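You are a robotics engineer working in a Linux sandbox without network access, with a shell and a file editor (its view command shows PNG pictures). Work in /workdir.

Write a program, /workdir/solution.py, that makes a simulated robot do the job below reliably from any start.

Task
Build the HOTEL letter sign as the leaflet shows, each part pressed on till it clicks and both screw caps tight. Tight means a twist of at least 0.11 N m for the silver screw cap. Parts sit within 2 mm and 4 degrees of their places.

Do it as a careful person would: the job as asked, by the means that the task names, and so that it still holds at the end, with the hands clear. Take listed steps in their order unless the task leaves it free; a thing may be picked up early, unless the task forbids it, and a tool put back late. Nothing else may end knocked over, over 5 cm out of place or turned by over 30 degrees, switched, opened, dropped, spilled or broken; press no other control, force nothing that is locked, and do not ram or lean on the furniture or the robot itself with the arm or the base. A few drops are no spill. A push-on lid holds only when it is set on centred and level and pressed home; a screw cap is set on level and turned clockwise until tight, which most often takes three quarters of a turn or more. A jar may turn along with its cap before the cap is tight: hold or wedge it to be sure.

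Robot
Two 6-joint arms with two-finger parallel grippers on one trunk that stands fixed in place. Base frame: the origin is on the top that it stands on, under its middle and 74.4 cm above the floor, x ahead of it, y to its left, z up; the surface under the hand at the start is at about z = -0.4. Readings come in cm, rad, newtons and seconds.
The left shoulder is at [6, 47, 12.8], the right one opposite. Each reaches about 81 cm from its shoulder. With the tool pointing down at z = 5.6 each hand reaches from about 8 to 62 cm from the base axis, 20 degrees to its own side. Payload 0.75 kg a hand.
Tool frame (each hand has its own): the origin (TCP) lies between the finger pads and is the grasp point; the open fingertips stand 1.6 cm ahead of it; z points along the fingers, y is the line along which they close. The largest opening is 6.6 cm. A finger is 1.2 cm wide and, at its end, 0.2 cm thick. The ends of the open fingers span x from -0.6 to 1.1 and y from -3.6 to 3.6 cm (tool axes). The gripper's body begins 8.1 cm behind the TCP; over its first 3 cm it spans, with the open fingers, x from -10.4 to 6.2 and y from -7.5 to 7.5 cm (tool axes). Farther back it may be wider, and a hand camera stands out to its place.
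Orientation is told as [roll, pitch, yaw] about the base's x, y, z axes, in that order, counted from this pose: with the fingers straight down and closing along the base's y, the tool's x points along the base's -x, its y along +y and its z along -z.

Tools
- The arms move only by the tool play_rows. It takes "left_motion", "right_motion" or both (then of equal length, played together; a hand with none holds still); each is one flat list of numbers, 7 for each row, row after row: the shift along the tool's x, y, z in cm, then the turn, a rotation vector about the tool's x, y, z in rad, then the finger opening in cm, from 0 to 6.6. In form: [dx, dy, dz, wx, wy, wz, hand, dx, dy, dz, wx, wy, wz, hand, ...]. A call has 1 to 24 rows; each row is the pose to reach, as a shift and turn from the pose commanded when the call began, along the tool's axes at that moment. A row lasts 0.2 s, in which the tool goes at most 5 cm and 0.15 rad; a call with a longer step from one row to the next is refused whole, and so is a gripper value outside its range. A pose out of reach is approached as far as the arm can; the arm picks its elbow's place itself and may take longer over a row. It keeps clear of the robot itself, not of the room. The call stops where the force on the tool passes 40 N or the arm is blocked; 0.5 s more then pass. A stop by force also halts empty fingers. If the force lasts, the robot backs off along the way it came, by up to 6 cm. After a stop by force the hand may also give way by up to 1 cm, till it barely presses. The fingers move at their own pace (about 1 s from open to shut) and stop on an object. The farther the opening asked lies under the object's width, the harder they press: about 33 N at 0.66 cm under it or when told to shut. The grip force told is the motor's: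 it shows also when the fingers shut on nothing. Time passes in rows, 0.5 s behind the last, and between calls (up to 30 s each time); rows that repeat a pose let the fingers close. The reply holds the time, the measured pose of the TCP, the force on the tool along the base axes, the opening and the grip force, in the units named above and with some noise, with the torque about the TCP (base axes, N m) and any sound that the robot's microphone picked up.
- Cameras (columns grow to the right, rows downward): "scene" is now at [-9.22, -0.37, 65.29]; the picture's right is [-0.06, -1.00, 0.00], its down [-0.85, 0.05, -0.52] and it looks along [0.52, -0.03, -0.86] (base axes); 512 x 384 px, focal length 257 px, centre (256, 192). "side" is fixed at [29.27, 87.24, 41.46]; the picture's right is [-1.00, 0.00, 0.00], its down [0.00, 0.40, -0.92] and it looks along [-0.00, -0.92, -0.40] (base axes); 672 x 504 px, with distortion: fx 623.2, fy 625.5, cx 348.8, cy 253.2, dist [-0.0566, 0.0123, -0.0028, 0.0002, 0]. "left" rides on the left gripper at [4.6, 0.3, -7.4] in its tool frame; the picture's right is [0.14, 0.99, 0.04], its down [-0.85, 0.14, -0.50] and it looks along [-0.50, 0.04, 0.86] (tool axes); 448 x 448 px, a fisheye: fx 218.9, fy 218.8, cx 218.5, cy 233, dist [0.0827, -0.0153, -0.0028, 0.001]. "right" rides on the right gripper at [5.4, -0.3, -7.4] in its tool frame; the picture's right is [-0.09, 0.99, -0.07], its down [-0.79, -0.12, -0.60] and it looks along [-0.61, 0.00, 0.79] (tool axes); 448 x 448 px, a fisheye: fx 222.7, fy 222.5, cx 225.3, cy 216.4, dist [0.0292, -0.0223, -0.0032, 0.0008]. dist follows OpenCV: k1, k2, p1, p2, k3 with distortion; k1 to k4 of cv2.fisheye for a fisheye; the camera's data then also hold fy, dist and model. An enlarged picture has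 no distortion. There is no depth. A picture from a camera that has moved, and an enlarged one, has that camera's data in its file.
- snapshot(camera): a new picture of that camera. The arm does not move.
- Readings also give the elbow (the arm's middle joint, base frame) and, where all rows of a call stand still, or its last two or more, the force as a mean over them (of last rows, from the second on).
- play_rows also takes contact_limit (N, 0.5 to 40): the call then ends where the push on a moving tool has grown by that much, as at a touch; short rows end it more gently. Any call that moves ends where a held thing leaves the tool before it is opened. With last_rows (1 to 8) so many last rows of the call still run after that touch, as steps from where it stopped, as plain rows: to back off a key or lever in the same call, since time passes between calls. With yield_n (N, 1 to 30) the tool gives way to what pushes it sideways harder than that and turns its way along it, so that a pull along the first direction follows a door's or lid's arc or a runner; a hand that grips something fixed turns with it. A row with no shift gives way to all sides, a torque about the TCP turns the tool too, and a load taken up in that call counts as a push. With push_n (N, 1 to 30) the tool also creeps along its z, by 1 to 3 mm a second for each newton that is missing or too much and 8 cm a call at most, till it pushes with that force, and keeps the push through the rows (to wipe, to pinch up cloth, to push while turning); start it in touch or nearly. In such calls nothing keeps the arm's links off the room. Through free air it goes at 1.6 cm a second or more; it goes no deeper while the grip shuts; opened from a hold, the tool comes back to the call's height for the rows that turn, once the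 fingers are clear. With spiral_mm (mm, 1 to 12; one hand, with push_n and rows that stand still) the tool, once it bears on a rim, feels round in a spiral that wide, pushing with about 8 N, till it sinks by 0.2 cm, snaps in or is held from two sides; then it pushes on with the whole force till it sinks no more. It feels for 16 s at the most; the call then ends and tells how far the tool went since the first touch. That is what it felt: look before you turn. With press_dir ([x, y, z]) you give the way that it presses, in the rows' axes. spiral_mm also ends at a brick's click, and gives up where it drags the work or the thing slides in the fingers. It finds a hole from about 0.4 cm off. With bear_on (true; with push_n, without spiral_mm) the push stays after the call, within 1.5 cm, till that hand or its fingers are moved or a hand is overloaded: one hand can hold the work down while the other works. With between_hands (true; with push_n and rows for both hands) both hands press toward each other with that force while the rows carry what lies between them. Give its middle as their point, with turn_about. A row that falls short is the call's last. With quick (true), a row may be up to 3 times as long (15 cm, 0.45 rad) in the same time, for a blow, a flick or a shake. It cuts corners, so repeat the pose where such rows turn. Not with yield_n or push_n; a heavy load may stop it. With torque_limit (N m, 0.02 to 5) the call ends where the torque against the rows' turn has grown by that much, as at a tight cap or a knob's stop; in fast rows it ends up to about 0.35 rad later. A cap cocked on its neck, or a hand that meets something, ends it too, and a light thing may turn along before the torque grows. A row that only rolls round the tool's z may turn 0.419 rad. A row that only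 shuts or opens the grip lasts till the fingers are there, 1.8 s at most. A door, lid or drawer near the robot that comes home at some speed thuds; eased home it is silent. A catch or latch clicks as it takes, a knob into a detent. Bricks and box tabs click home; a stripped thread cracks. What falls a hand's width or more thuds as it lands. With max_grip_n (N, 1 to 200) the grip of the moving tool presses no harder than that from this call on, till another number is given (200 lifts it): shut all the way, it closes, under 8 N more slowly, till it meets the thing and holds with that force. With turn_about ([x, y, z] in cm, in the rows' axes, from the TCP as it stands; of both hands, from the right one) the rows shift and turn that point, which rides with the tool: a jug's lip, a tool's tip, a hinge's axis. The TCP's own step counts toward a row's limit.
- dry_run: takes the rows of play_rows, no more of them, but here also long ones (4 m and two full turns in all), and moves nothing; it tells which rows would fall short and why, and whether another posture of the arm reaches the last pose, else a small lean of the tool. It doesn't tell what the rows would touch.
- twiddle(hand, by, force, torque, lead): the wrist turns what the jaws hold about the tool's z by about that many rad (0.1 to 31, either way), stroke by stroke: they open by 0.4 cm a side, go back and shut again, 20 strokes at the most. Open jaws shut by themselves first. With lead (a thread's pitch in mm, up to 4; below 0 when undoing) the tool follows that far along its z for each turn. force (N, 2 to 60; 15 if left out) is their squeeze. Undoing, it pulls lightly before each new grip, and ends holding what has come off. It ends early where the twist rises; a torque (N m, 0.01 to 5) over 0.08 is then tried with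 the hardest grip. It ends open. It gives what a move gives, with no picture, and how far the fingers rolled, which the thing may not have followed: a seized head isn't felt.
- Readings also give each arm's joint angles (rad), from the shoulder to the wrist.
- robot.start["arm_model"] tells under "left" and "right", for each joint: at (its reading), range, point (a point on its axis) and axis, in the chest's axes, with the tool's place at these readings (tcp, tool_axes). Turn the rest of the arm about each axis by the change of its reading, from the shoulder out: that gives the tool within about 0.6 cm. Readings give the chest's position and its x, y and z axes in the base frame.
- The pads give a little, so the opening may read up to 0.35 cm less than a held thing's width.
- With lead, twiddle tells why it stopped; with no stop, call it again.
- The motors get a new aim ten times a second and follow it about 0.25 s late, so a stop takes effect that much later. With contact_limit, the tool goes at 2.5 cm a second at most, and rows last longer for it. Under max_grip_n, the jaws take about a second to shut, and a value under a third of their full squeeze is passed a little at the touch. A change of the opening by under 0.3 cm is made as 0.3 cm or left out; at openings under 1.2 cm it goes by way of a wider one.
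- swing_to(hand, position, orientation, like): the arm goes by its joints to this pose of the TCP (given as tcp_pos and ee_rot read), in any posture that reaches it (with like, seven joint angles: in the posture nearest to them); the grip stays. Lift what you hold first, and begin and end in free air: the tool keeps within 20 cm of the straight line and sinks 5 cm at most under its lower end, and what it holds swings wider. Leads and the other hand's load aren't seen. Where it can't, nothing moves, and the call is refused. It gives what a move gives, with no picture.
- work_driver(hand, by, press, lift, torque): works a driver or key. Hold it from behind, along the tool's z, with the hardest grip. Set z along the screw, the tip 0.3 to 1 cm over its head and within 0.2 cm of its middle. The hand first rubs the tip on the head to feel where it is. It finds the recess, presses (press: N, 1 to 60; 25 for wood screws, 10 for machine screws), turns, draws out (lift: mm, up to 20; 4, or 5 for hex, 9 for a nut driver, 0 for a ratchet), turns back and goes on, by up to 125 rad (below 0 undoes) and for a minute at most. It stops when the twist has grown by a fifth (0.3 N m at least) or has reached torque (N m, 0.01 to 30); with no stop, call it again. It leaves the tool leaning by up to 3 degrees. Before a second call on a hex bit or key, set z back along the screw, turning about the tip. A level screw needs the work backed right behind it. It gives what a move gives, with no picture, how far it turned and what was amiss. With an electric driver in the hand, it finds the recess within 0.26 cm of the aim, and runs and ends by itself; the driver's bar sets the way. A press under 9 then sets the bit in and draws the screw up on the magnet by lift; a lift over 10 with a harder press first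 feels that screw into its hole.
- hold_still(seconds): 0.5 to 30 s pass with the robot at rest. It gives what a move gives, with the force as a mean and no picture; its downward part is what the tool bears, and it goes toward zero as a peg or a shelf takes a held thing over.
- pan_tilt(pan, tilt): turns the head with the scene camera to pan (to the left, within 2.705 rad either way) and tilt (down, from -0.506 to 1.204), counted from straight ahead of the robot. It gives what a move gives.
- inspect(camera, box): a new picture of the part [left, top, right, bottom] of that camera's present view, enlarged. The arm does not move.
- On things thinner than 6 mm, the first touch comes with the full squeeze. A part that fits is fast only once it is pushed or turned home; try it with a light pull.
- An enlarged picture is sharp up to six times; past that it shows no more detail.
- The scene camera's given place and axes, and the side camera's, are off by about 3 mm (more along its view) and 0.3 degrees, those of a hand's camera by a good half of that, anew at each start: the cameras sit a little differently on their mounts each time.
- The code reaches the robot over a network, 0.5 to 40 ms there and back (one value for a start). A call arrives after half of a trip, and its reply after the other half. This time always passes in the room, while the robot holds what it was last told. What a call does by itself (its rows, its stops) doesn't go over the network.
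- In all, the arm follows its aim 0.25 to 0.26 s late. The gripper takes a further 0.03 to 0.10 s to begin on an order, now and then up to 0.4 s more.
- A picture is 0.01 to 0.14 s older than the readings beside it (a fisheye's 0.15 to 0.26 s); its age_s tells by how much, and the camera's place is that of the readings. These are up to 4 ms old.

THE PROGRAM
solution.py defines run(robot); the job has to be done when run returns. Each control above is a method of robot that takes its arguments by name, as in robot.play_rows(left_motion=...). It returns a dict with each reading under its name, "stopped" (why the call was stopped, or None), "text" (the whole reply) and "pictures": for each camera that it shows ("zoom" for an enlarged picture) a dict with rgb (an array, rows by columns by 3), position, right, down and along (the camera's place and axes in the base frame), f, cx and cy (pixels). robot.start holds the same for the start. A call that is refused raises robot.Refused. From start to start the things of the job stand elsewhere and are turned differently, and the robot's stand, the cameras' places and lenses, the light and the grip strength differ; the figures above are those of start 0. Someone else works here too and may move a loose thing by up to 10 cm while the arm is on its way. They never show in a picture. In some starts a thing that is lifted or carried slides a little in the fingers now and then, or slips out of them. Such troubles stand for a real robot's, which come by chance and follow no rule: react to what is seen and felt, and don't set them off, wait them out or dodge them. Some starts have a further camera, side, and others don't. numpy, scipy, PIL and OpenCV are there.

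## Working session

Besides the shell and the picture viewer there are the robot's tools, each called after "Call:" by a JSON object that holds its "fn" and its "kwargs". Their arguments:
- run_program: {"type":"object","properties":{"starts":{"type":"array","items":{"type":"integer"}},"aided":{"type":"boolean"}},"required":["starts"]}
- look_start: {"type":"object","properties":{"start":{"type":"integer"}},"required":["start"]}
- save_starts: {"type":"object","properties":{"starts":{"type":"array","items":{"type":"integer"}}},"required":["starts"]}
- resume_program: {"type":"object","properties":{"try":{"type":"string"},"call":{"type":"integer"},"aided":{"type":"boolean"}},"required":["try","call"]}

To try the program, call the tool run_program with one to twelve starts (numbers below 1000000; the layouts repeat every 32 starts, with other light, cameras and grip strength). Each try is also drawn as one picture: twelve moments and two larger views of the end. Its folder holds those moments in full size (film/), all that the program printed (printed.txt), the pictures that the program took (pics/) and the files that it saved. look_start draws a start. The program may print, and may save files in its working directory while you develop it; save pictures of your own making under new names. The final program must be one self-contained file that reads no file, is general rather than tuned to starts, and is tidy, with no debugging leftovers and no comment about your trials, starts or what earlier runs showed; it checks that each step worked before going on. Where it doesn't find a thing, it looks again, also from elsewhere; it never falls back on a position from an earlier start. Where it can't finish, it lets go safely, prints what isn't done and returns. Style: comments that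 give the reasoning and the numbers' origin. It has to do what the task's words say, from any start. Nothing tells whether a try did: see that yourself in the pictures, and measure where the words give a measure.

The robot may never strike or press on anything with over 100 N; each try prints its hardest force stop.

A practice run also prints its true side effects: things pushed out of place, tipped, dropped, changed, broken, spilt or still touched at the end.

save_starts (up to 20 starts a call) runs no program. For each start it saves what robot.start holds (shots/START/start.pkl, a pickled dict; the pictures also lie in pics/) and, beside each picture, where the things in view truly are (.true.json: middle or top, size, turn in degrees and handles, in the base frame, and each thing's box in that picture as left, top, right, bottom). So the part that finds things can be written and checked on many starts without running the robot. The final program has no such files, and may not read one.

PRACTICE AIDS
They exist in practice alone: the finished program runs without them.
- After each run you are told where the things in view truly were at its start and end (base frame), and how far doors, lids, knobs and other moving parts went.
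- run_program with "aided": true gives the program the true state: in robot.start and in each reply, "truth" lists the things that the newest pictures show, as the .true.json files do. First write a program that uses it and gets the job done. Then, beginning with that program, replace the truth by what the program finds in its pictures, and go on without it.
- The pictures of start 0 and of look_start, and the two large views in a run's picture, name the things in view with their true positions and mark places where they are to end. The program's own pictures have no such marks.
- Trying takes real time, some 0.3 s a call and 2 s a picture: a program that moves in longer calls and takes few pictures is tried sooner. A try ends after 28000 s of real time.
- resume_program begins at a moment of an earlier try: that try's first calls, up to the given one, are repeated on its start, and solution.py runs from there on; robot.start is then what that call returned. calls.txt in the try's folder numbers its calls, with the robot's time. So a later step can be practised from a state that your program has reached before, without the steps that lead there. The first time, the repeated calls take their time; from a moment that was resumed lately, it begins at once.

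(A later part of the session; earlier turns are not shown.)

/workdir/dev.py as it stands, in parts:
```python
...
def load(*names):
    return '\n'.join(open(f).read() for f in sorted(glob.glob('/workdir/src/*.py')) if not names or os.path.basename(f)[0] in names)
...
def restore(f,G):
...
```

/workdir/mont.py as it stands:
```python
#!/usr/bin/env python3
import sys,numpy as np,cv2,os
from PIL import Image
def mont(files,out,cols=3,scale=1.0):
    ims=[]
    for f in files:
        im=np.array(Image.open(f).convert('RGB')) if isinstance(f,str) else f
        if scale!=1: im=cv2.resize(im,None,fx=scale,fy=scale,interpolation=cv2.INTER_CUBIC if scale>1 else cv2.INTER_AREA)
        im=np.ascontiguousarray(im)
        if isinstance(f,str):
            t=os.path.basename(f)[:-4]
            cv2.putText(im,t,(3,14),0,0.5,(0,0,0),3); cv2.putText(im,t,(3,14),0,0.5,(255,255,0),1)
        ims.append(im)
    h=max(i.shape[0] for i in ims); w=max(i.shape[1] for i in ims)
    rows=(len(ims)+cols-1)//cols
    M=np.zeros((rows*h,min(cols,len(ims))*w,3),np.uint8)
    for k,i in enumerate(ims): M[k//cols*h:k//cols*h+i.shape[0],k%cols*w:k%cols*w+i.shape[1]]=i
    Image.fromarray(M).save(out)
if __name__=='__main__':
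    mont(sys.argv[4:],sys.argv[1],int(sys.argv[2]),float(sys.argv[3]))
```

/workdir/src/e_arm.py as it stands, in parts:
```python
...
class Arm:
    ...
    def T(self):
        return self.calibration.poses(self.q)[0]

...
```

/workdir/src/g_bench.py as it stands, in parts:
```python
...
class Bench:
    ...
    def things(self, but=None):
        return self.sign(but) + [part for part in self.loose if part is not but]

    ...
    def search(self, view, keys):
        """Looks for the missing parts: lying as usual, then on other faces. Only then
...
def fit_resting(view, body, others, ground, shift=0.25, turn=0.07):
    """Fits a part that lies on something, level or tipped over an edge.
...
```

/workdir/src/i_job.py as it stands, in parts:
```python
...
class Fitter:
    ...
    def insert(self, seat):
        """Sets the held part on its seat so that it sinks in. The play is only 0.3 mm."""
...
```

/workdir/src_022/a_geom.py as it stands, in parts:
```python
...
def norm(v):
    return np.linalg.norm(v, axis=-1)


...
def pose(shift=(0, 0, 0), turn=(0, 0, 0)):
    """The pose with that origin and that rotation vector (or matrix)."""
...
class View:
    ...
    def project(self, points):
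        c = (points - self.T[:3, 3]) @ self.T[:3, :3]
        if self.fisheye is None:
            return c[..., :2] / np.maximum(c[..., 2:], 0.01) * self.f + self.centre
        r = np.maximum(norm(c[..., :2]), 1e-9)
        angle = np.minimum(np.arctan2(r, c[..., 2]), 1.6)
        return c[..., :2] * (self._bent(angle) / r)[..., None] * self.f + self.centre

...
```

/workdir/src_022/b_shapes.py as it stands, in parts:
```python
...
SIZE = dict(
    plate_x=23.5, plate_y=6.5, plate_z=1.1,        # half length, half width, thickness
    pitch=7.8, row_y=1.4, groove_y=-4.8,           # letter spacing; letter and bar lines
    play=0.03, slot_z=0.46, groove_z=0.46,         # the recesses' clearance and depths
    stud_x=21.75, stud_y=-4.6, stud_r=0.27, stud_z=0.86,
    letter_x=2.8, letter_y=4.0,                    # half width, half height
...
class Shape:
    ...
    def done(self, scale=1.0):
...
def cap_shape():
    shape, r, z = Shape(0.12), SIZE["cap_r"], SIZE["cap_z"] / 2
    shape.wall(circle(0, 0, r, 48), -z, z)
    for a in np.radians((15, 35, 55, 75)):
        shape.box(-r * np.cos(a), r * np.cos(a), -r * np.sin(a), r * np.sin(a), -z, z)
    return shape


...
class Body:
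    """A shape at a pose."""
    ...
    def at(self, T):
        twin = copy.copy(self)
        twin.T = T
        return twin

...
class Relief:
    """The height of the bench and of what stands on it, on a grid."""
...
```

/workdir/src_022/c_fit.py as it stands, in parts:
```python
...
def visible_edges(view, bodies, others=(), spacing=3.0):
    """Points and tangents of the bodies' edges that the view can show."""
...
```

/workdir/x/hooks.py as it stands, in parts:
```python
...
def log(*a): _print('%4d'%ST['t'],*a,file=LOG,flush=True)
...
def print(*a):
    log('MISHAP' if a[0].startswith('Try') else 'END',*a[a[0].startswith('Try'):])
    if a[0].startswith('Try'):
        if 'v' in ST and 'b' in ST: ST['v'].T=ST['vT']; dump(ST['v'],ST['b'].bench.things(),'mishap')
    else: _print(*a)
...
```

```bash
cd /workdir && sed -n 60,254p src/e_arm.py
```

```text
            self.clicks += heard.count("snap") + heard.count("click")
            self.pops += heard.count("pop")
            return reply
        return call


class Arm:
    """Moves one arm, and knows where its tool truly is."""

    def __init__(self, robot, name):
        self.robot, self.name = robot, name
        start = robot.start
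        self.chain = Chain(start["arm_model"][name], np.array(start["chest position"]))
        # Drawn in like this, it hides nothing from the scene camera.
        self.rest = pose(self.chain.shoulder + (19, 0, 13), DOWN)
        self.calibrated, self.stops = False, 0     # stops: since it last was at rest
        self.held = self.hold = self.grip = None   # the part in hand, its pose there, its width
        self.note(robot.hold_still(seconds=0.5))
        self.aim, self.opening = self.q, min(self.width, WIDEST)
        mount = inv(self.chain.tool(self.q)) @ self.snapshot().T
        self.calibration = Calibration(self.chain, mount, np.array(start["pictures"]["scene"]["position"]))

    def note(self, reply):
        self.force, self.torque = (np.array(reply[self.name + key]) for key in ("_contact_force", "_ft_torque"))
        self.q = self.chain.angles(read_pose(reply, self.name))
        self.width = reply[self.name + "_gripper_width"]
        return reply

    @property
    def T(self):
        return self.calibration.poses(self.q)[0]

    def snapshot(self):
        return View(self.robot.snapshot(camera=self.name)["pictures"][self.name])

    def find_mount(self):
        """Corrects the camera's place on the hand by the outline of the open fingers."""
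        view = self.snapshot()
        view.T = self.calibration.mount
        lines = []
        for side in (-1, 1):
            tip, _, root = finger_corners(self.width, side)[:3]
            lines += [(tip[0], root[0], 20), (tip[3], root[3], 20), (tip[0], tip[1], 6)]
        points = np.vstack([a + np.linspace(0.12, 0.8, n)[:, None] * (b - a) for a, b, n in lines])
        tangents = np.vstack([[unit(b - a)] * n for a, b, n in lines])
        fit = match(view, np.eye(4), points, tangents, spread(0.2, 1e-4))
        if fit.score > 0.5:
            self.calibration.mount = inv(fit.T) @ view.T
        return fit.score > 0.5

    def picture(self):
        """A picture of the hand camera, without the fingers and the lens's black corners."""
        view = self.snapshot()
        view.T = self.calibration.mount
        view.usable[:] = 0
        cv2.circle(view.usable, np.int32(view.centre), int(1.2 * view.f[0]), 1, -1)
        for side in (-1, 1):
            corners = finger_corners(self.width, side)
            for a, b in zip(corners, corners[1:]):
                slices = view.project(np.linspace(a, b, 5))
                for pair in zip(slices, slices[1:]):
                    cv2.fillConvexPoly(view.usable, cv2.convexHull(np.int32(np.vstack(pair).round())), 0)
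        view.usable = cv2.erode(view.usable, np.ones((7, 7)), borderValue=0)
        view.T = self.calibration.poses(self.q)[1]
        return view

    def look(self, landmarks, others=()):
        """Takes a picture and finds the camera's pose from the things in it."""
        view = self.picture()
        view.T, covariance = self.calibration.expect(self.q)
        expected, origin = view.T, pose(view.T[:3, 3])
        T = origin
        for first in (True, False):
            points, tangents = visible_edges(view, landmarks, others)
            view.T, points = expected, points - origin[:3, 3]
            fit = (match(view, T, points, tangents, 2 * covariance) if first else
                   refine([(view, points, tangents)], T, origin, np.linalg.inv(2 * covariance), (3, 2, 2)))
            T = fit.T
            view.T = origin @ inv(T) @ expected
        view.fit, view.surprise = fit, gap(expected, view.T)
        if fit.score > 0.5:
            self.calibration.learn(self.q, view.T, fit.information / 2)
        else:
            view.T = expected
        return view

    def aim_for(self, q):
        """The aim that makes up for gravity's sag (fitted to the readings)."""
        upper, fore = np.sin(q[1]), np.sin(q[1] + q[2])
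        return q - np.array([0, 0.016 * upper + 0.011 * fore, 0.0087 * fore, 0, 0, 0])

    def swing(self, q):
        """Goes to an absolute pose, after which the robot's aim is known exactly."""
        T = self.chain.tool(self.aim_for(q))
        self.note(self.robot.swing_to(hand=self.name, position=T[:3, 3].tolist(),
                                      orientation=list(map(float, roll_pitch_yaw(T)))))
        self.aim = self.aim_for(q)

    def play(self, aims, opening=None, step=4.5):
        """Plays rows through these joint aims, with more between them where a step (cm) is too long."""
        self.opening = self.opening if opening is None else float(np.clip(opening, 0, WIDEST))
        path = []
        for a, b in zip([self.aim, *aims], aims):
            for n in itertools.count(int(abs(b - a).max() / 0.145) + 1):
                tools = [self.chain.tool(q) for q in np.linspace(a, b, n + 1)]
                sizes = norm(np.reshape(list(map(gap, tools, tools[1:])), (n, 2, 3)))
                if (sizes < (step, 0.145)).all():
                    break
            path += list(np.linspace(a, b, n + 1)[1:])
        for chunk in np.array_split(path, (len(path) + 23) // 24):
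            back = inv(self.chain.tool(self.aim))
            rows = [np.r_[gap(pose(), back @ self.chain.tool(aim)), self.opening] for aim in chunk]
            reply = self.note(self.robot.play_rows(**{self.name + "_motion": np.ravel(rows).tolist()}))
            if reply["stopped"] or "out of reach" in reply["text"]:
                self.aim = self.q                  # as the robot has it after a stop
                self.stops += 1
                if "left the tool" in reply["text"]:
                    self.held = None
                raise Mishap(reply["stopped"] or "out of reach")
            self.aim = chunk[-1]
            if self.robot.pops:
                raise Mishap("a fitted part has come loose")

    def go(self, poses, opening=None, step=2.0):
        aims = [self.aim_for(self.calibration.angles(T)) for T in poses]
        # The last row stands still: the hand camera's pictures are 0.25 s old.
        self.play(aims + aims[-1:], opening, step)

    def travel(self, goal, relief, load=(), opening=None):
        """Goes to a pose over all that is in the way: low with a load, in case it slips;
        without one high enough to clear a part that someone has moved there."""
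        points = np.vstack([*hand_points(self.width), *hand_points(opening or self.width), *load])
        start = self.T
        clearance = 1.6 if load or norm((goal - start)[:2, 3]) < 6 else 4
        for height in min(start[2, 3], goal[2, 3]) + np.arange(0, 25, 1.5):
            ends = [raised(T, max(0, height - T[2, 3])) for T in (start, goal)]
            path = np.linspace(*map(self.calibration.angles, ends), 40)
            poses = np.array([self.calibration.poses(q)[0] for q in path])
            room = relief.headroom(apply(poses, points), 1.25)
            if room.min() > clearance:
                break
        self.go([T for T, end in zip(ends, (start, goal)) if T[2, 3] > end[2, 3]] + [goal], opening, 4.0)

    def settle(self, T, within, tries, opening=None, give_up=np.inf):
        """Brings the tool to T, and tells how far off it is. The aim runs ahead by
        the joints' dead band, then swings through it and dies down, which leaves
        them near its middle; what remains is taken off the next try's aim."""
        q = self.calibration.angles(T)
        aim = self.aim_for(q)
        fading = np.array([1.5, -1.3, 1.1, -0.9, 0.7, -0.5, 0])[:, None]
        ahead = np.clip(3 * (q - self.q), -0.7 * abs(DEAD_BAND), 0.7 * abs(DEAD_BAND))
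        approach = list(np.linspace(self.aim_for(self.q), aim, 4)[[1, 2, 3, 3]] + ahead)
        for attempt in range(tries):
            self.play(approach + list(aim + fading * DEAD_BAND), opening)
            error = norm(gap(self.T, T) * [1, 1, 0.5, 3, 3, 6])
            if not within < error < give_up:
                break
            aim, approach = aim + (q - self.q) / (attempt + 1.5), []
        return error

    def tip_rates(self, q):
        return self.chain.jacobian(q, apply(self.chain.tool(q), TIP))

    def lower(self, distance, force):
        """Lowers onto something by the shoulder alone: the other joints stay stuck,
        so nothing drifts sideways."""
        lever = -self.tip_rates(self.q)[2, 1]
        aim = self.aim.copy()
        aim[1] = self.aim_for(self.q)[1] + DEAD_BAND[1] + distance / lever + force * lever / STIFFNESS[1]
        self.play([*np.linspace(self.aim, aim, 7)[1:], aim])

    def push(self, forces, aim):
        """Plays rows that add these forces (N) at the fingertips to what the aim brings."""
        self.play(list(aim + forces @ self.tip_rates(self.q)[:3] / STIFFNESS))

    def stir(self):
        """Pushes round and round with a growing force, while the wrist rolls to and fro by a degree."""
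        forces = np.linspace([1], [3.3], len(ROUND)) * ROUND
        rolls = np.outer(0.03 * np.sin(0.8 * np.arange(len(ROUND))), np.eye(6)[5])
        self.push(np.pad(forces, ((0, 2), (0, 0))), self.aim + np.pad(rolls, ((0, 2), (0, 0))))

    def slide(self, shifts):
        """Pushes so that the fingertips, unless held up, make these level shifts."""
        rates = self.tip_rates(self.q)[:2]
        forces = np.array(shifts)[:, :2] @ np.linalg.inv(rates / STIFFNESS @ rates.T)
        self.push(np.insert(forces, 2, 0, 1), self.aim)

    def release(self, retreat=3.5):
        self.held = None
        self.play([self.aim] * 2, self.width + SLACK + 0.1)
        self.go([backed(self.T, retreat)])

    def offset_from(self, T):
        """How far the held part is from a pose."""
        return (self.T @ self.hold - T)[:3, 3]
```

```bash
cd /workdir && cat > crop2 <<'E'
#!/usr/bin/env python3
# crop2 RUN n n n ... : tight crops round the fingertips
import sys,glob,cv2,numpy as np
sys.path.insert(0,'/workdir'); from mont import mont
ims=[]
for a in sys.argv[1:]:
    if '_' in a: d=a; continue
    f=glob.glob('/workdir/runs/%s/%03d*.jpg'%(d,int(a)))[0]; im=cv2.imread(f)[...,::-1]
    im=np.ascontiguousarray(im[230:510,320:580]); cv2.putText(im,f.split('/')[-1][:-4],(3,16),0,.6,(0,255,0),2); ims.append(im)
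mont(ims,'/workdir/v/a.png',5,1)
E
chmod +x crop2; ./crop2 025_start60 118 119 121 122 124 025_start44 115 116 118 119 121
```

```text
Traceback (most recent call last):
  File "/workdir/./crop2", line 8, in <module>
    f=glob.glob('/workdir/runs/%s/%03d*.jpg'%(d,int(a)))[0]; im=cv2.imread(f)[...,::-1]
      ~~~~~~~~~~~~~~~~~~~~~~~~~~~~~~~~~~~~~~~~~~~~~~~~~~^^^
IndexError: list index out of range
```

View /workdir/v/a.png

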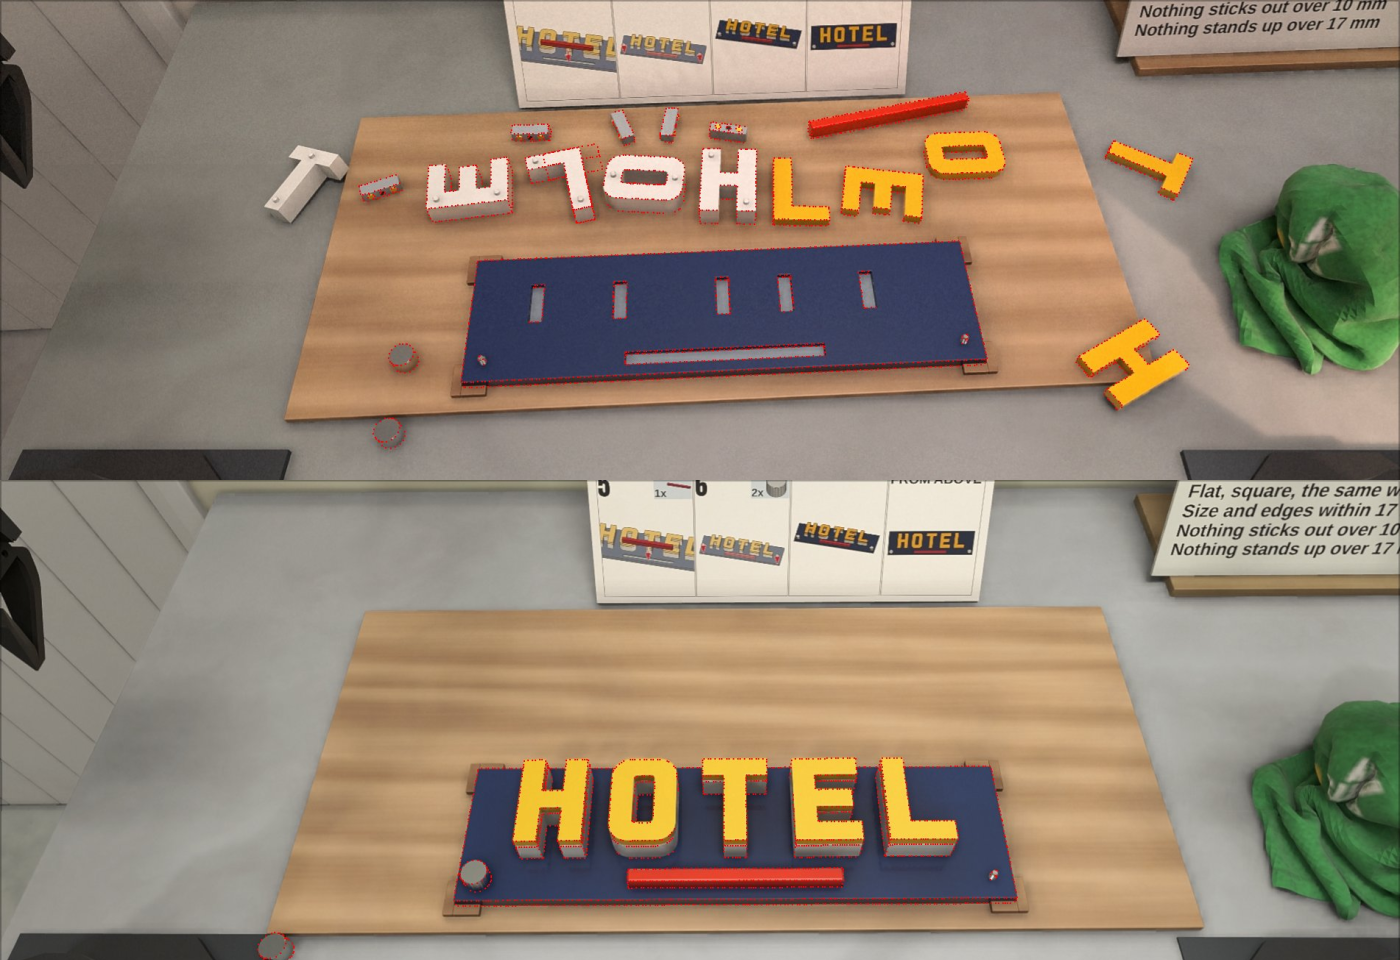

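```bash
cd /workdir && ./crop2 025_start60 118 120 121 122 124 025_start44 117 118 119 120 121 && echo ok; ./seg 025_start44 1000 1052 | cut -c1-125 | tail -9
```

```text
ok
1020 push 0 [20.2 -2.21 2.69] [-.9 .2 -.8]
1021 MOVE cap left [13.2 10.85 .3] -> [18.49 18.53 2.22] seat lean 0 0 w 2.12 cost .1 wall 1359
1026 #115 look .95/661 [0 -0 .04] part .87 [-.14 .03 -.44 .07 0 .08] 
1033 #116 look .87/243 [-.03 -.09 -.09] took True .80 w 2.02 miss [-.01 .01 -.07]
1036 #117 look .85/485 [-.09 -.07 -.1] hold .85/0.97 [-.17 -.01 -.21 0 -.02 0] w 2.02
1039 #118 look .86/506 [-.02 .03 -.1] hold .99 [0 .01 -0 -0 0 -0] w 2.02
1044 lower [.03 .05 .94 0 -0 0] [.11 .1 .46 .01 -.01 -0] [-1.5 1.8 10]
1048 push 0 [-.11 .35 .42 .03 -.01 -0] [18.03 18.83 2.27] [-3.7 1.2 10.4]
1051 #119 look .86/507 [-.02 -.04 -.02] hold .98 [0 -.01 -.01 -.01 -.01 -0] w 1.99
```

View /workdir/v/a.png

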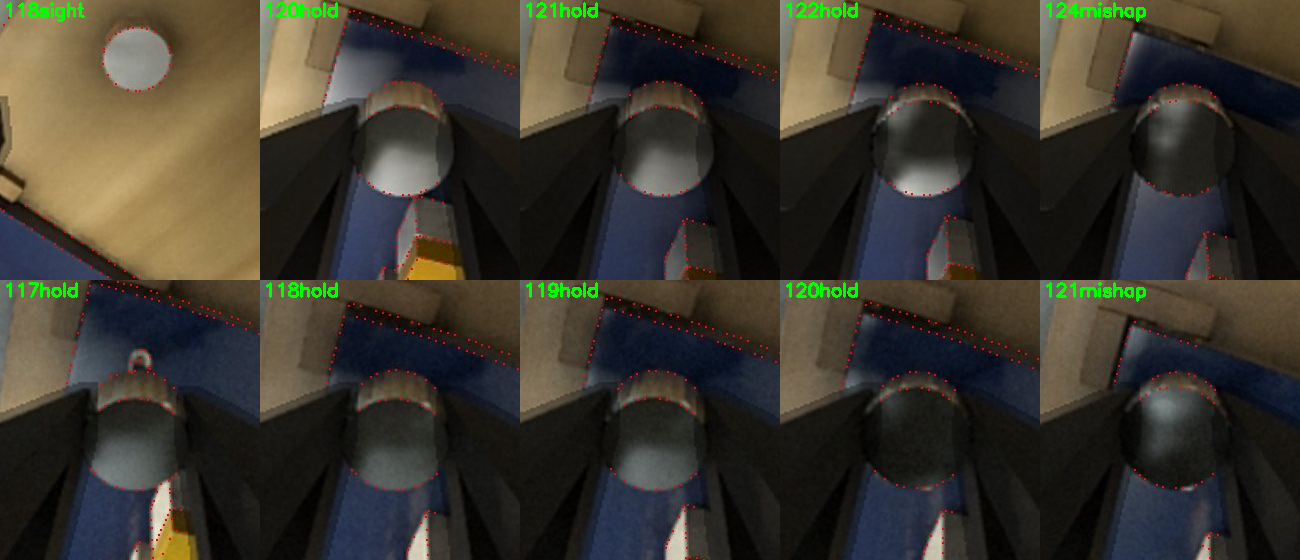

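```bash
cd /workdir && cat > t26.py <<'E'
import glob,re,numpy as np
rows=[]
for f in sorted(glob.glob('runs/02[0-9]_*/log.txt')):
    L=open(f).read().split('\n'); on=False; out=[];k=None
    for l in L:
        if 'SURVEY' in l and k is None: k=float(l.split('scale')[1].split()[0])
        if 'MOVE' in l:
            on='MOVE cap' in l
            if on: out.append('|'+l.split()[3][0]+'%.1f'%float(re.findall(r'\[([-0-9. e]+)\]',l)[0].split()[2]))
        if not on: continue
        v=[np.array(x.split(),float) for x in re.findall(r'\[([-0-9. e]+)\]',l)]
        if ' part ' in l and '#' in l: out.append('dz%.2f@%s'%(v[1][2],l.split('part')[1].split()[0]))
        if 'took True' in l: out.append('w'+l.split(' w ')[1].split()[0])
        if ' hold ' in l and abs(v[1][2])>.03: out.append('slid%.2f'%v[1][2])
    if out: rows.append((k,f[14:16],' '.join(out).replace('0.','.')[:170]))
for r in sorted(rows): print(*r)
E
python3 t26.py; sed -n 1,30p src/b_shapes.py; sed -n 180,196p src/b_shapes.py; sed -n 230,245p src/b_shapes.py
```

```text
0.92 34 |l1.1 dz-.00@.77 w1.92 |l.4 dz-.00@.74 w1.92 slid.86 |r.4 dz-.04@.76 |r.4 dz-.00@.77 w1.92
0.927 56 |r.3 dz-.00@.63 w1.90 |l.3 dz-.00@.75 w1.94 slid.24
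0.927 56 |r.3 dz-.00@.74 w1.90 |l.3 dz-.00@.62 w1.94 slid.35 |r.4 dz-.04@.74 w1.94 slid.47 |r1.2 dz-.04@.62 w1.94 slid.37 |r.4 dz-.04@.63 w1.94 slid.40 |r1.2 dz-.04@.72 w1.94 slid
0.932 36 |r.3 dz-.00@.61 w1.90 slid.30 |l1.1 dz-.00@.59 w1.94 slid.29
0.932 59 |l1.1 dz-.00@.74 w1.93 slid.30 |l1.1 dz-.00@.74 w1.93 slid.31 |r.4 dz-.04@.67 w1.93
0.937 42 |l1.1 dz-.00@.87 w1.92 |l.3 dz-.00@.83 w1.92 |r.4 dz-.04@.58 w1.94
0.94 43 |l1.1 dz-.00@.76 w1.91 |r.3 dz-.00@.74 w1.95
0.941 48 |l1.1 dz-.00@.66 w1.95 |r.3 dz-.00@.87 w1.95
0.942 35 |l.3 dz-.00@.59 w1.96 slid.23 |l.3 dz-.00@.80 w1.96 slid.29 |r.4 dz-.04@.66 w1.96 slid.25
0.942 58 |l1.1 dz-.00@.87 w1.98 |l.3 dz-.46@.91 |l-.1 dz-.18@.93 w1.96 slid-.31 |r1.2 dz-.04@.70 w1.96 slid.21
0.946 32 |l1.1 dz-.00@.73 w1.99 |l.3 dz-.00@.96 w1.99 |r1.2 dz-.04@.58 w1.99 slid.28
0.948 52 |l1.1 dz-.00@.67 w1.96 slid.28 |l.3 dz-.00@.68 w1.99 slid.48 |r1.2 dz-.04@.72 w1.99 slid.29
0.952 63 |l1.1 dz-.00@.80 w1.97 |l1.1 dz-.00@.93 w1.95 |r.4 dz-.04@.75 w1.95
0.956 47 |l1.1 dz-.00@.64 w1.95 slid.32 |l.3 dz-.00@.76 w1.98 slid.29 |r1.2 dz-.04@.73 w1.98 slid.25
0.957 41 |l1.1 dz-.00@.79 w1.98 slid.27 |r.3 dz-.00@.73 w1.95
0.958 33 |l1.1 dz-.00@.69 w1.98 slid.23 |l.3 dz-.00@.67 w1.95 slid.24 |r.3 dz-.04@.65 w1.98
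0.958 45 |r.3 dz-.02@.65 |r.3 dz.02@.54 |r.3 dz-.00@.64 w1.95 |l.3 dz-.00@.95 w1.95 slid.35 |l1.2 dz-.04@.64 w1.95
0.962 44 |l.3 dz-.00@.64 w2.02 slid.37 |l.7 dz-.00@.17 |l.7 dz.00@.19 |l.7 dz.06@.31 |l.7 dz.00@.17 |r3.4 dz-1.24@.02 |r5.0 dz.04@.59 |l5.3 dz.06@.69 |l5.3 dz.10@.65 |l4.8 dz-.70@
0.962 44 |l.3 dz-.44@.87 w2.02 slid-.21 |l1.1 dz-.00@.82 w1.97 slid.23 |l.3 dz-.00@.94 w2.02 |r1.2 dz-.04@.80 w2.04 slid.30
0.964 39 |l.3 dz-.33@.80 w1.98 |l1.1 dz-.00@.77 w1.95 slid.23 |r.3 dz-.04@.67 w1.95
0.966 50 |l1.1 dz-.00@.75 w1.98 |l1.1 dz-.00@.83 w1.98 slid.31 |r.3 dz-.06@.73 w1.98
0.966 53 |l.3 dz.02@.77 w1.94 |l1.1 dz-.00@.83 w1.99 |r.3 dz-.04@.77 w1.99
0.971 40 |l.3 dz-.00@.64 w2.01 |l.3 dz-.00@.80 w2.01 slid.29
0.973 46 |l1.1 dz-.00@.67 w2.02 slid.26 |l1.1 dz.02@.77 w2.02 slid.27 |r.3 dz-.06@.54 w2.02 slid.24
0.973 49 |l1.1 dz.02@.69 w2.01 |l.3 dz-.00@.72 w1.97 slid.32 |r.3 dz-.04@.82 w1.97 slid.27
0.976 55 |l1.1 dz.02@.75 w2.03 |r.3 dz.25@.45 |r.3 dz.19@.48 |r2.6 dz.14@.45 |r2.7 dz.12@.64 |r5.7 dz-.16@.57 |r5.6 dz.12@.65 |r5.7 dz-.19@.58 |r5.5 dz.20@.71 |r5.7 dz-.02@.66
0.98 60 |l1.1 dz-.48@.92 w2.01 |l.3 dz.02@.76 w2.01 slid.34 |l.3 dz-.00@.69 w2.01 slid.42 |r.3 dz-.06@.80 w2.01 slid.23
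0.985 62 |l1.1 dz.02@.77 w2.05 |l.3 dz-.00@.81 w2.02 |l2.2 dz-.00@.75 w1.98 slid.26 |r.3 dz-.06@.60 w2.02
0.986 57 |l1.1 dz-.00@.75 w2.05 |r.3 dz-.00@.65 w2.08
0.987 38 |l.3 dz-.00@.65 w2.04 slid.25 |r.3 dz-.00@.70 w2.07 slid.30
0.989 61 |l1.1 dz-.39@.85 w1.94 slid-.25 |r.2 dz-.40@.89 w2.07
0.994 37 |l1.1 dz-.00@.75 w2.07 |l1.1 dz.02@.94 w2.04 slid.54 |r.3 dz-.06@.65 w2.04 slid.24
0.996 51 |l1.1 dz-.00@.75 w2.02 slid.23 |l.2 dz-.00@.69 w2.02 |r.3 dz-.06@.63 w2.02 slid.20 |r2.9 dz-.08@.65 |r2.8 dz-.07@.69 |r2.8 dz-.64@.70 |r5.3 dz.02@.38 |l3.9 dz-.30@.62 |l3


# --------------------------------------------------------------------------
# Shapes. The sizes are those of a kit of medium size, measured by fitting
# these outlines to close-up pictures. A kit is larger or smaller as a whole,
# by a factor that the program finds for itself.
# --------------------------------------------------------------------------

SIZE = dict(
    plate_x=23.5, plate_y=6.5, plate_z=1.1,        # half length, half width, thickness
    pitch=7.8, row_y=1.4, groove_y=-4.8,           # letter spacing; letter and bar lines
    play=0.03, slot_z=0.46, groove_z=0.46,         # the recesses' clearance and depths
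    stud_x=21.75, stud_y=-4.6, stud_r=0.27, stud_z=0.86,
    letter_x=2.8, letter_y=4.0,                    # half width, half height
    stem=1.9, beam=1.7, e_beam=2.2,                # stroke widths; end of the E's middle beam
    o_outer=1.6, o_inner=0.35,                     # the O's corner radii
    block_z=2.2, face_z=1.0,
    peg_y=3.05, peg_r=0.3, peg_z=0.5,
    module_x=0.6, module_y=2.0, module_z=1.35,
    led_y=1.15, led_r=0.33, led_z=0.09, chip=0.23,
    bar_x=0.6, bar_y=9.0, bar_z=1.7, module_bevel=0.1, bar_bevel=0.18,
    cap_r=1.1, cap_z=1.5,
    mat_x=38.89, mat_front=-8.83, mat_back=27.02, mat_z=0.85,
    leaflet_x=21.6, leaflet_y=27.4, leaflet_lean=0.52,
)
LETTERS = "HOTEL"
OUTER, INNER, SMOOTH, PRINTED = range(4)           # kinds of edges


def hull(bottom, top):


def cap_shape():
    shape, r, z = Shape(0.12), SIZE["cap_r"], SIZE["cap_z"] / 2
    shape.wall(circle(0, 0, r, 48), -z, z)
    for a in np.radians((15, 35, 55, 75)):
        shape.box(-r * np.cos(a), r * np.cos(a), -r * np.sin(a), r * np.sin(a), -z, z)
    return shape


def slot_x(i):
    """A module sits under its letter's left stem, or under the T's only one."""
    stem = 0 if LETTERS[i] == "T" else SIZE["stem"] / 2 - SIZE["letter_x"]
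    return (i - 2) * SIZE["pitch"] + stem


def plate_shape():
    return shape


def kit_shapes(scale):
    shapes = {("plate", ""): plate_shape(), ("mat", ""): mat_shape(), ("cap", ""): cap_shape(),
              ("module", ""): brick_shape("module"), ("bar", ""): brick_shape("bar")}
    for kind, letter in itertools.product(("block", "face"), LETTERS):
        shapes[kind, letter] = letter_shape(letter, kind)
    return {key: shape.done(scale) for key, shape in shapes.items()}


class Body:
    """A shape at a pose."""

    def __init__(self, shape, T, kind="", letter=""):
        self.shape, self.T, self.kind, self.letter = shape, T, kind, letter
```

```bash
cd /workdir && sed -n '/^def restore/,$p' dev.py; sed -n 30,112p src/b_shapes.py
```

```text
def restore(f,G):
    v,T,k,grey,cl,(L,S)=pickle.load(open(f,'rb')); w=G['View'].__new__(G['View']); vars(w).update(v); w.rgb=np.float32(w.rgb)
    Body,Relief=G['Body'],G['Relief']; b=G['Bench'].__new__(G['Bench']); key=round(k,6)
    if key not in restore.c:
        sh=G['kit_shapes'](k); room=G['surroundings'](T,k); restore.c[key]=(sh,room,Relief(-9,[Body(sh['mat',''],T,'mat')]+room).heights)
    b.shapes,b.room,b.floor=restore.c[key]; b.scale=k; b.grey=grey; b.refuted=[]; b.plate=Body(b.shapes['plate',''],T,'plate'); b.mat=Body(b.shapes['mat',''],T,'mat'); b.level=T[2,3]-1.1*k
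    b.cluttered=np.unpackbits(cl).reshape(680,1120); b.loose,b.seated=[[Body(b.shapes[a,c],P,a,c) for a,c,P in X] for X in(L,S)]
    s0=os.path.dirname(f)+'/001s.pkl'
    if s0 not in restore.c:
        w0=G['View'].__new__(G['View']); vars(w0).update(pickle.load(open(s0,'rb'))[0]); w0.rgb=np.float32(w0.rgb)
        restore.c[s0]=G['grey_patches'](w0,grey)
    b.patches,b.colours=restore.c[s0]
    return b,w
restore.c={}
def hull(bottom, top):
    """The six planes of the solid between two rectangles (x0, x1, y0, y1, z)."""
    a, b = np.array(bottom, float), np.array(top, float)
    lean = (b[:4] - a[:4]) / (b[4] - a[4])
    normals = unit([(-1, 0, lean[0]), (1, 0, -lean[1]), (0, -1, lean[2]), (0, 1, -lean[3]),
                    (0, 0, -1), (0, 0, 1)])
    through = [a[[0, 2, 4]], a[[1, 3, 4]]] * 2 + [a[[0, 2, 4]], b[[0, 2, 4]]]
    return np.c_[normals, -(normals * through).sum(1)]


def rectangle(x, y, hx, hy):
    return [(x - hx, y - hy), (x + hx, y - hy), (x + hx, y + hy), (x - hx, y + hy)]


def circle(x, y, r, n=16):
    return [(x + r * np.cos(a), y + r * np.sin(a)) for a in np.arange(n) * 2 * np.pi / n]


def rounded(hx, hy, r, n):
    return [(x + r * np.cos(a), y + r * np.sin(a))
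            for k, (x, y) in enumerate(rectangle(0, 0, hx - r, hy - r))
            for a in (k + 2 + np.linspace(0, 1, n)) * np.pi / 2]


class Shape:
    """Points along a thing's edges (for pictures) and the solids that fill it."""

    def __init__(self, step, bevel=0.0):
        self.step, self.bevel = step, bevel
        self.rows, self.hulls, self.corners = [], [], []

    def edge(self, a, b, normals, spans, kind):
        """An edge between two faces, given by their normals and their extent from it."""
        a, b = np.array(a, float), np.array(b, float)
        n = max(1, round(norm(b - a) / self.step))
        for u in (np.arange(n) + 0.5) / n:
            self.rows.append(np.r_[a + u * (b - a), (b - a) / n, np.ravel(normals),
                                   np.ravel(spans), kind])

    def wall(self, outline, z0, z1, foot=OUTER):
        """An upright wall; the material lies to the left of the outline."""
        p = np.c_[outline, np.zeros(len(outline))]
        along = np.roll(p, -1, 0) - p
        out = unit(np.cross(along, UP))
        height = UP * (z1 - z0)
        for i, a in enumerate(p + UP * z0):
            b = a + along[i]
            self.edge(a + height, b + height, (UP, out[i]), (-out[i], -height), OUTER)
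            if foot == OUTER:
                self.edge(a, b, (-UP, out[i]), (-out[i], height), OUTER)
            elif foot == INNER:
                self.edge(a, b, (UP, out[i]), (out[i], height), INNER)
            normals = (out[i - 1], out[i])
            if np.cross(*normals)[2] > 0:
                if np.dot(*normals) > 0.5:
                    self.edge(a, a + height, normals, unit((-along[i - 1], along[i])), SMOOTH)
                else:
                    self.edge(a, a + height, normals, (-along[i - 1], along[i]), OUTER)

    def mark(self, outline, z):
        p = np.c_[outline, np.full(len(outline), z)]
        for a, b in zip(p, np.roll(p, -1, 0)):
            out = unit(np.cross(b - a, UP))
            self.edge(a, b, (UP, UP), (-out, out), PRINTED)

    def box(self, x0, x1, y0, y1, z0, z1):
        self.hulls.append(hull((x0, x1, y0, y1, z0), (x0, x1, y0, y1, z1)))
        self.corners += itertools.product((x0, x1), (y0, y1), (z0, z1))
        return self

    def done(self, scale=1.0):
        rows = np.reshape(self.rows, (-1, 19))
        self.points, self.tangents = rows[:, :3] * scale, rows[:, 3:6] * scale
        self.normals = rows[:, 6:12].reshape(-1, 2, 3)
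        self.spans = rows[:, 12:18].reshape(-1, 2, 3) * scale
        self.kinds = rows[:, 18]
        self.hulls = np.reshape(self.hulls, (-1, 6, 4)) * [1, 1, 1, scale]
        self.corners = np.array(self.corners) * scale
        self.radius = norm(self.corners).max()
        self.half = abs(self.points).max(0, initial=0)
        # Points well inside: from any side, a picture shows the thing's colour there.
        tries = np.random.default_rng(0).uniform(-1, 1, (600, 3)) * self.half
        self.core = tries[self.distance(tries) < -0.3][:30]
```

```bash
cd /workdir && head -5 t22.py; cat > t27.py <<'E'
import glob,re,pickle,os,sys
from dev import *
import dev
exec(load(*'abcdefg'))
np.set_printoptions(precision=2,suppress=True,linewidth=200)
D=[]
for f in sorted(glob.glob('runs/02[4-5]_*/log.txt')):
    L=open(f).read().split('\n')
    for i,l in enumerate(L):
        if 'MOVE cap' in l and ' part ' in L[i+1] and 'took True' in L[i+2]:
            V=lambda l:[np.array(x.split(),float) for x in re.findall(r'\[([-0-9. e]+)\]',l)]
            p=V(l)[0]+V(L[i+1])[1][:3]; n=int(re.search(r'#(\d+)',L[i+1])[1])
            g=os.path.dirname(f)+'/%03d.pkl'%n
            if not os.path.exists(g) or p[2]>1.4: continue
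            b,v=dev.restore(g,globals())
            part=min((q for q in b.loose if q.kind=='cap'),key=lambda q:norm(q.T[:3,3]-p))
            others=b.things(part); D.append((f[5:16],b,v,part.at(pose(p)),others,Relief(b.floor,others)))
print(len(D))
def ev(r,z,bev):
    S=[]
    for name,b,v,part,others,ground in D:
        SIZE.update(cap_r=r,cap_z=z); sh=cap_shape(); sh.bevel=bev
        S.append(fit_resting(v,Body(sh.done(b.scale),part.T,'cap'),others,ground).score)
    return np.array(S)
if __name__=='__main__':
  for bev in (0,.15):
    for z in (1.2,1.35,1.5):
        print(bev,z,np.array([ev(r,z,bev).mean() for r in (1.03,1.05,1.07,1.09,1.11)]),flush=True)
E
time python3 t27.py
```

```text
from dev import *
import sys
exec(load(*'abcdefg'))
np.set_printoptions(precision=0,suppress=True,linewidth=200)
crops=[]
56
0 1.2 [0.71 0.78 0.81 0.82 0.79]
0 1.35 [0.79 0.83 0.85 0.82 0.73]
0 1.5 [0.82 0.85 0.84 0.79 0.66]
0.15 1.2 [0.59 0.63 0.73 0.78 0.79]
0.15 1.35 [0.64 0.73 0.79 0.82 0.82]
0.15 1.5 [0.67 0.77 0.82 0.83 0.8 ]
real	1m20.400s
user	1m25.450s
sys	0m3.348s
```

```bash
cd /workdir && cat > t28.py <<'E'
exec(open('t27.py').read().split("if __name__")[0])
from mont import mont
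ims=[]
SIZE.update(cap_r=1.06,cap_z=1.45)
for name,b,v,part,others,ground in [d for d in D if d[3].T[2,3]>1][:24:2]:
    body=Body(cap_shape().done(b.scale),part.T,'cap'); f=fit_resting(v,body,others,ground); body.T=f.T
    u=np.int32(v.project(body.T[:3,3]))-22; K=6
    im=cv2.resize(v.rgb[u[1]:u[1]+44,u[0]:u[0]+44],None,fx=K,fy=K,interpolation=cv2.INTER_CUBIC); im=(im*200/im.max()).clip(0,255).astype('u1')
    for q in np.int32((v.project(visible_edges(v,[body],spacing=6)[0])-u+.5)*K): im[q[1]-1:q[1]+1,q[0]-1:q[0]+1]=(255,0,0)
    cv2.putText(im,'%.2f'%f.score,(2,14),0,.5,(0,255,0),1); ims.append(im)
mont(ims[:10],'v/a.png',5,1)
for z in (1.38,1.44,1.5): print(z,np.array([np.percentile(ev(r,z,0),(10,50)) for r in (1.045,1.06,1.075)]).ravel())
E
python3 t28.py
```

```text
56
1.38 [0.66 0.85 0.69 0.86 0.71 0.86]
1.44 [0.67 0.87 0.7  0.87 0.71 0.86]
1.5 [0.69 0.87 0.71 0.87 0.72 0.85]
```

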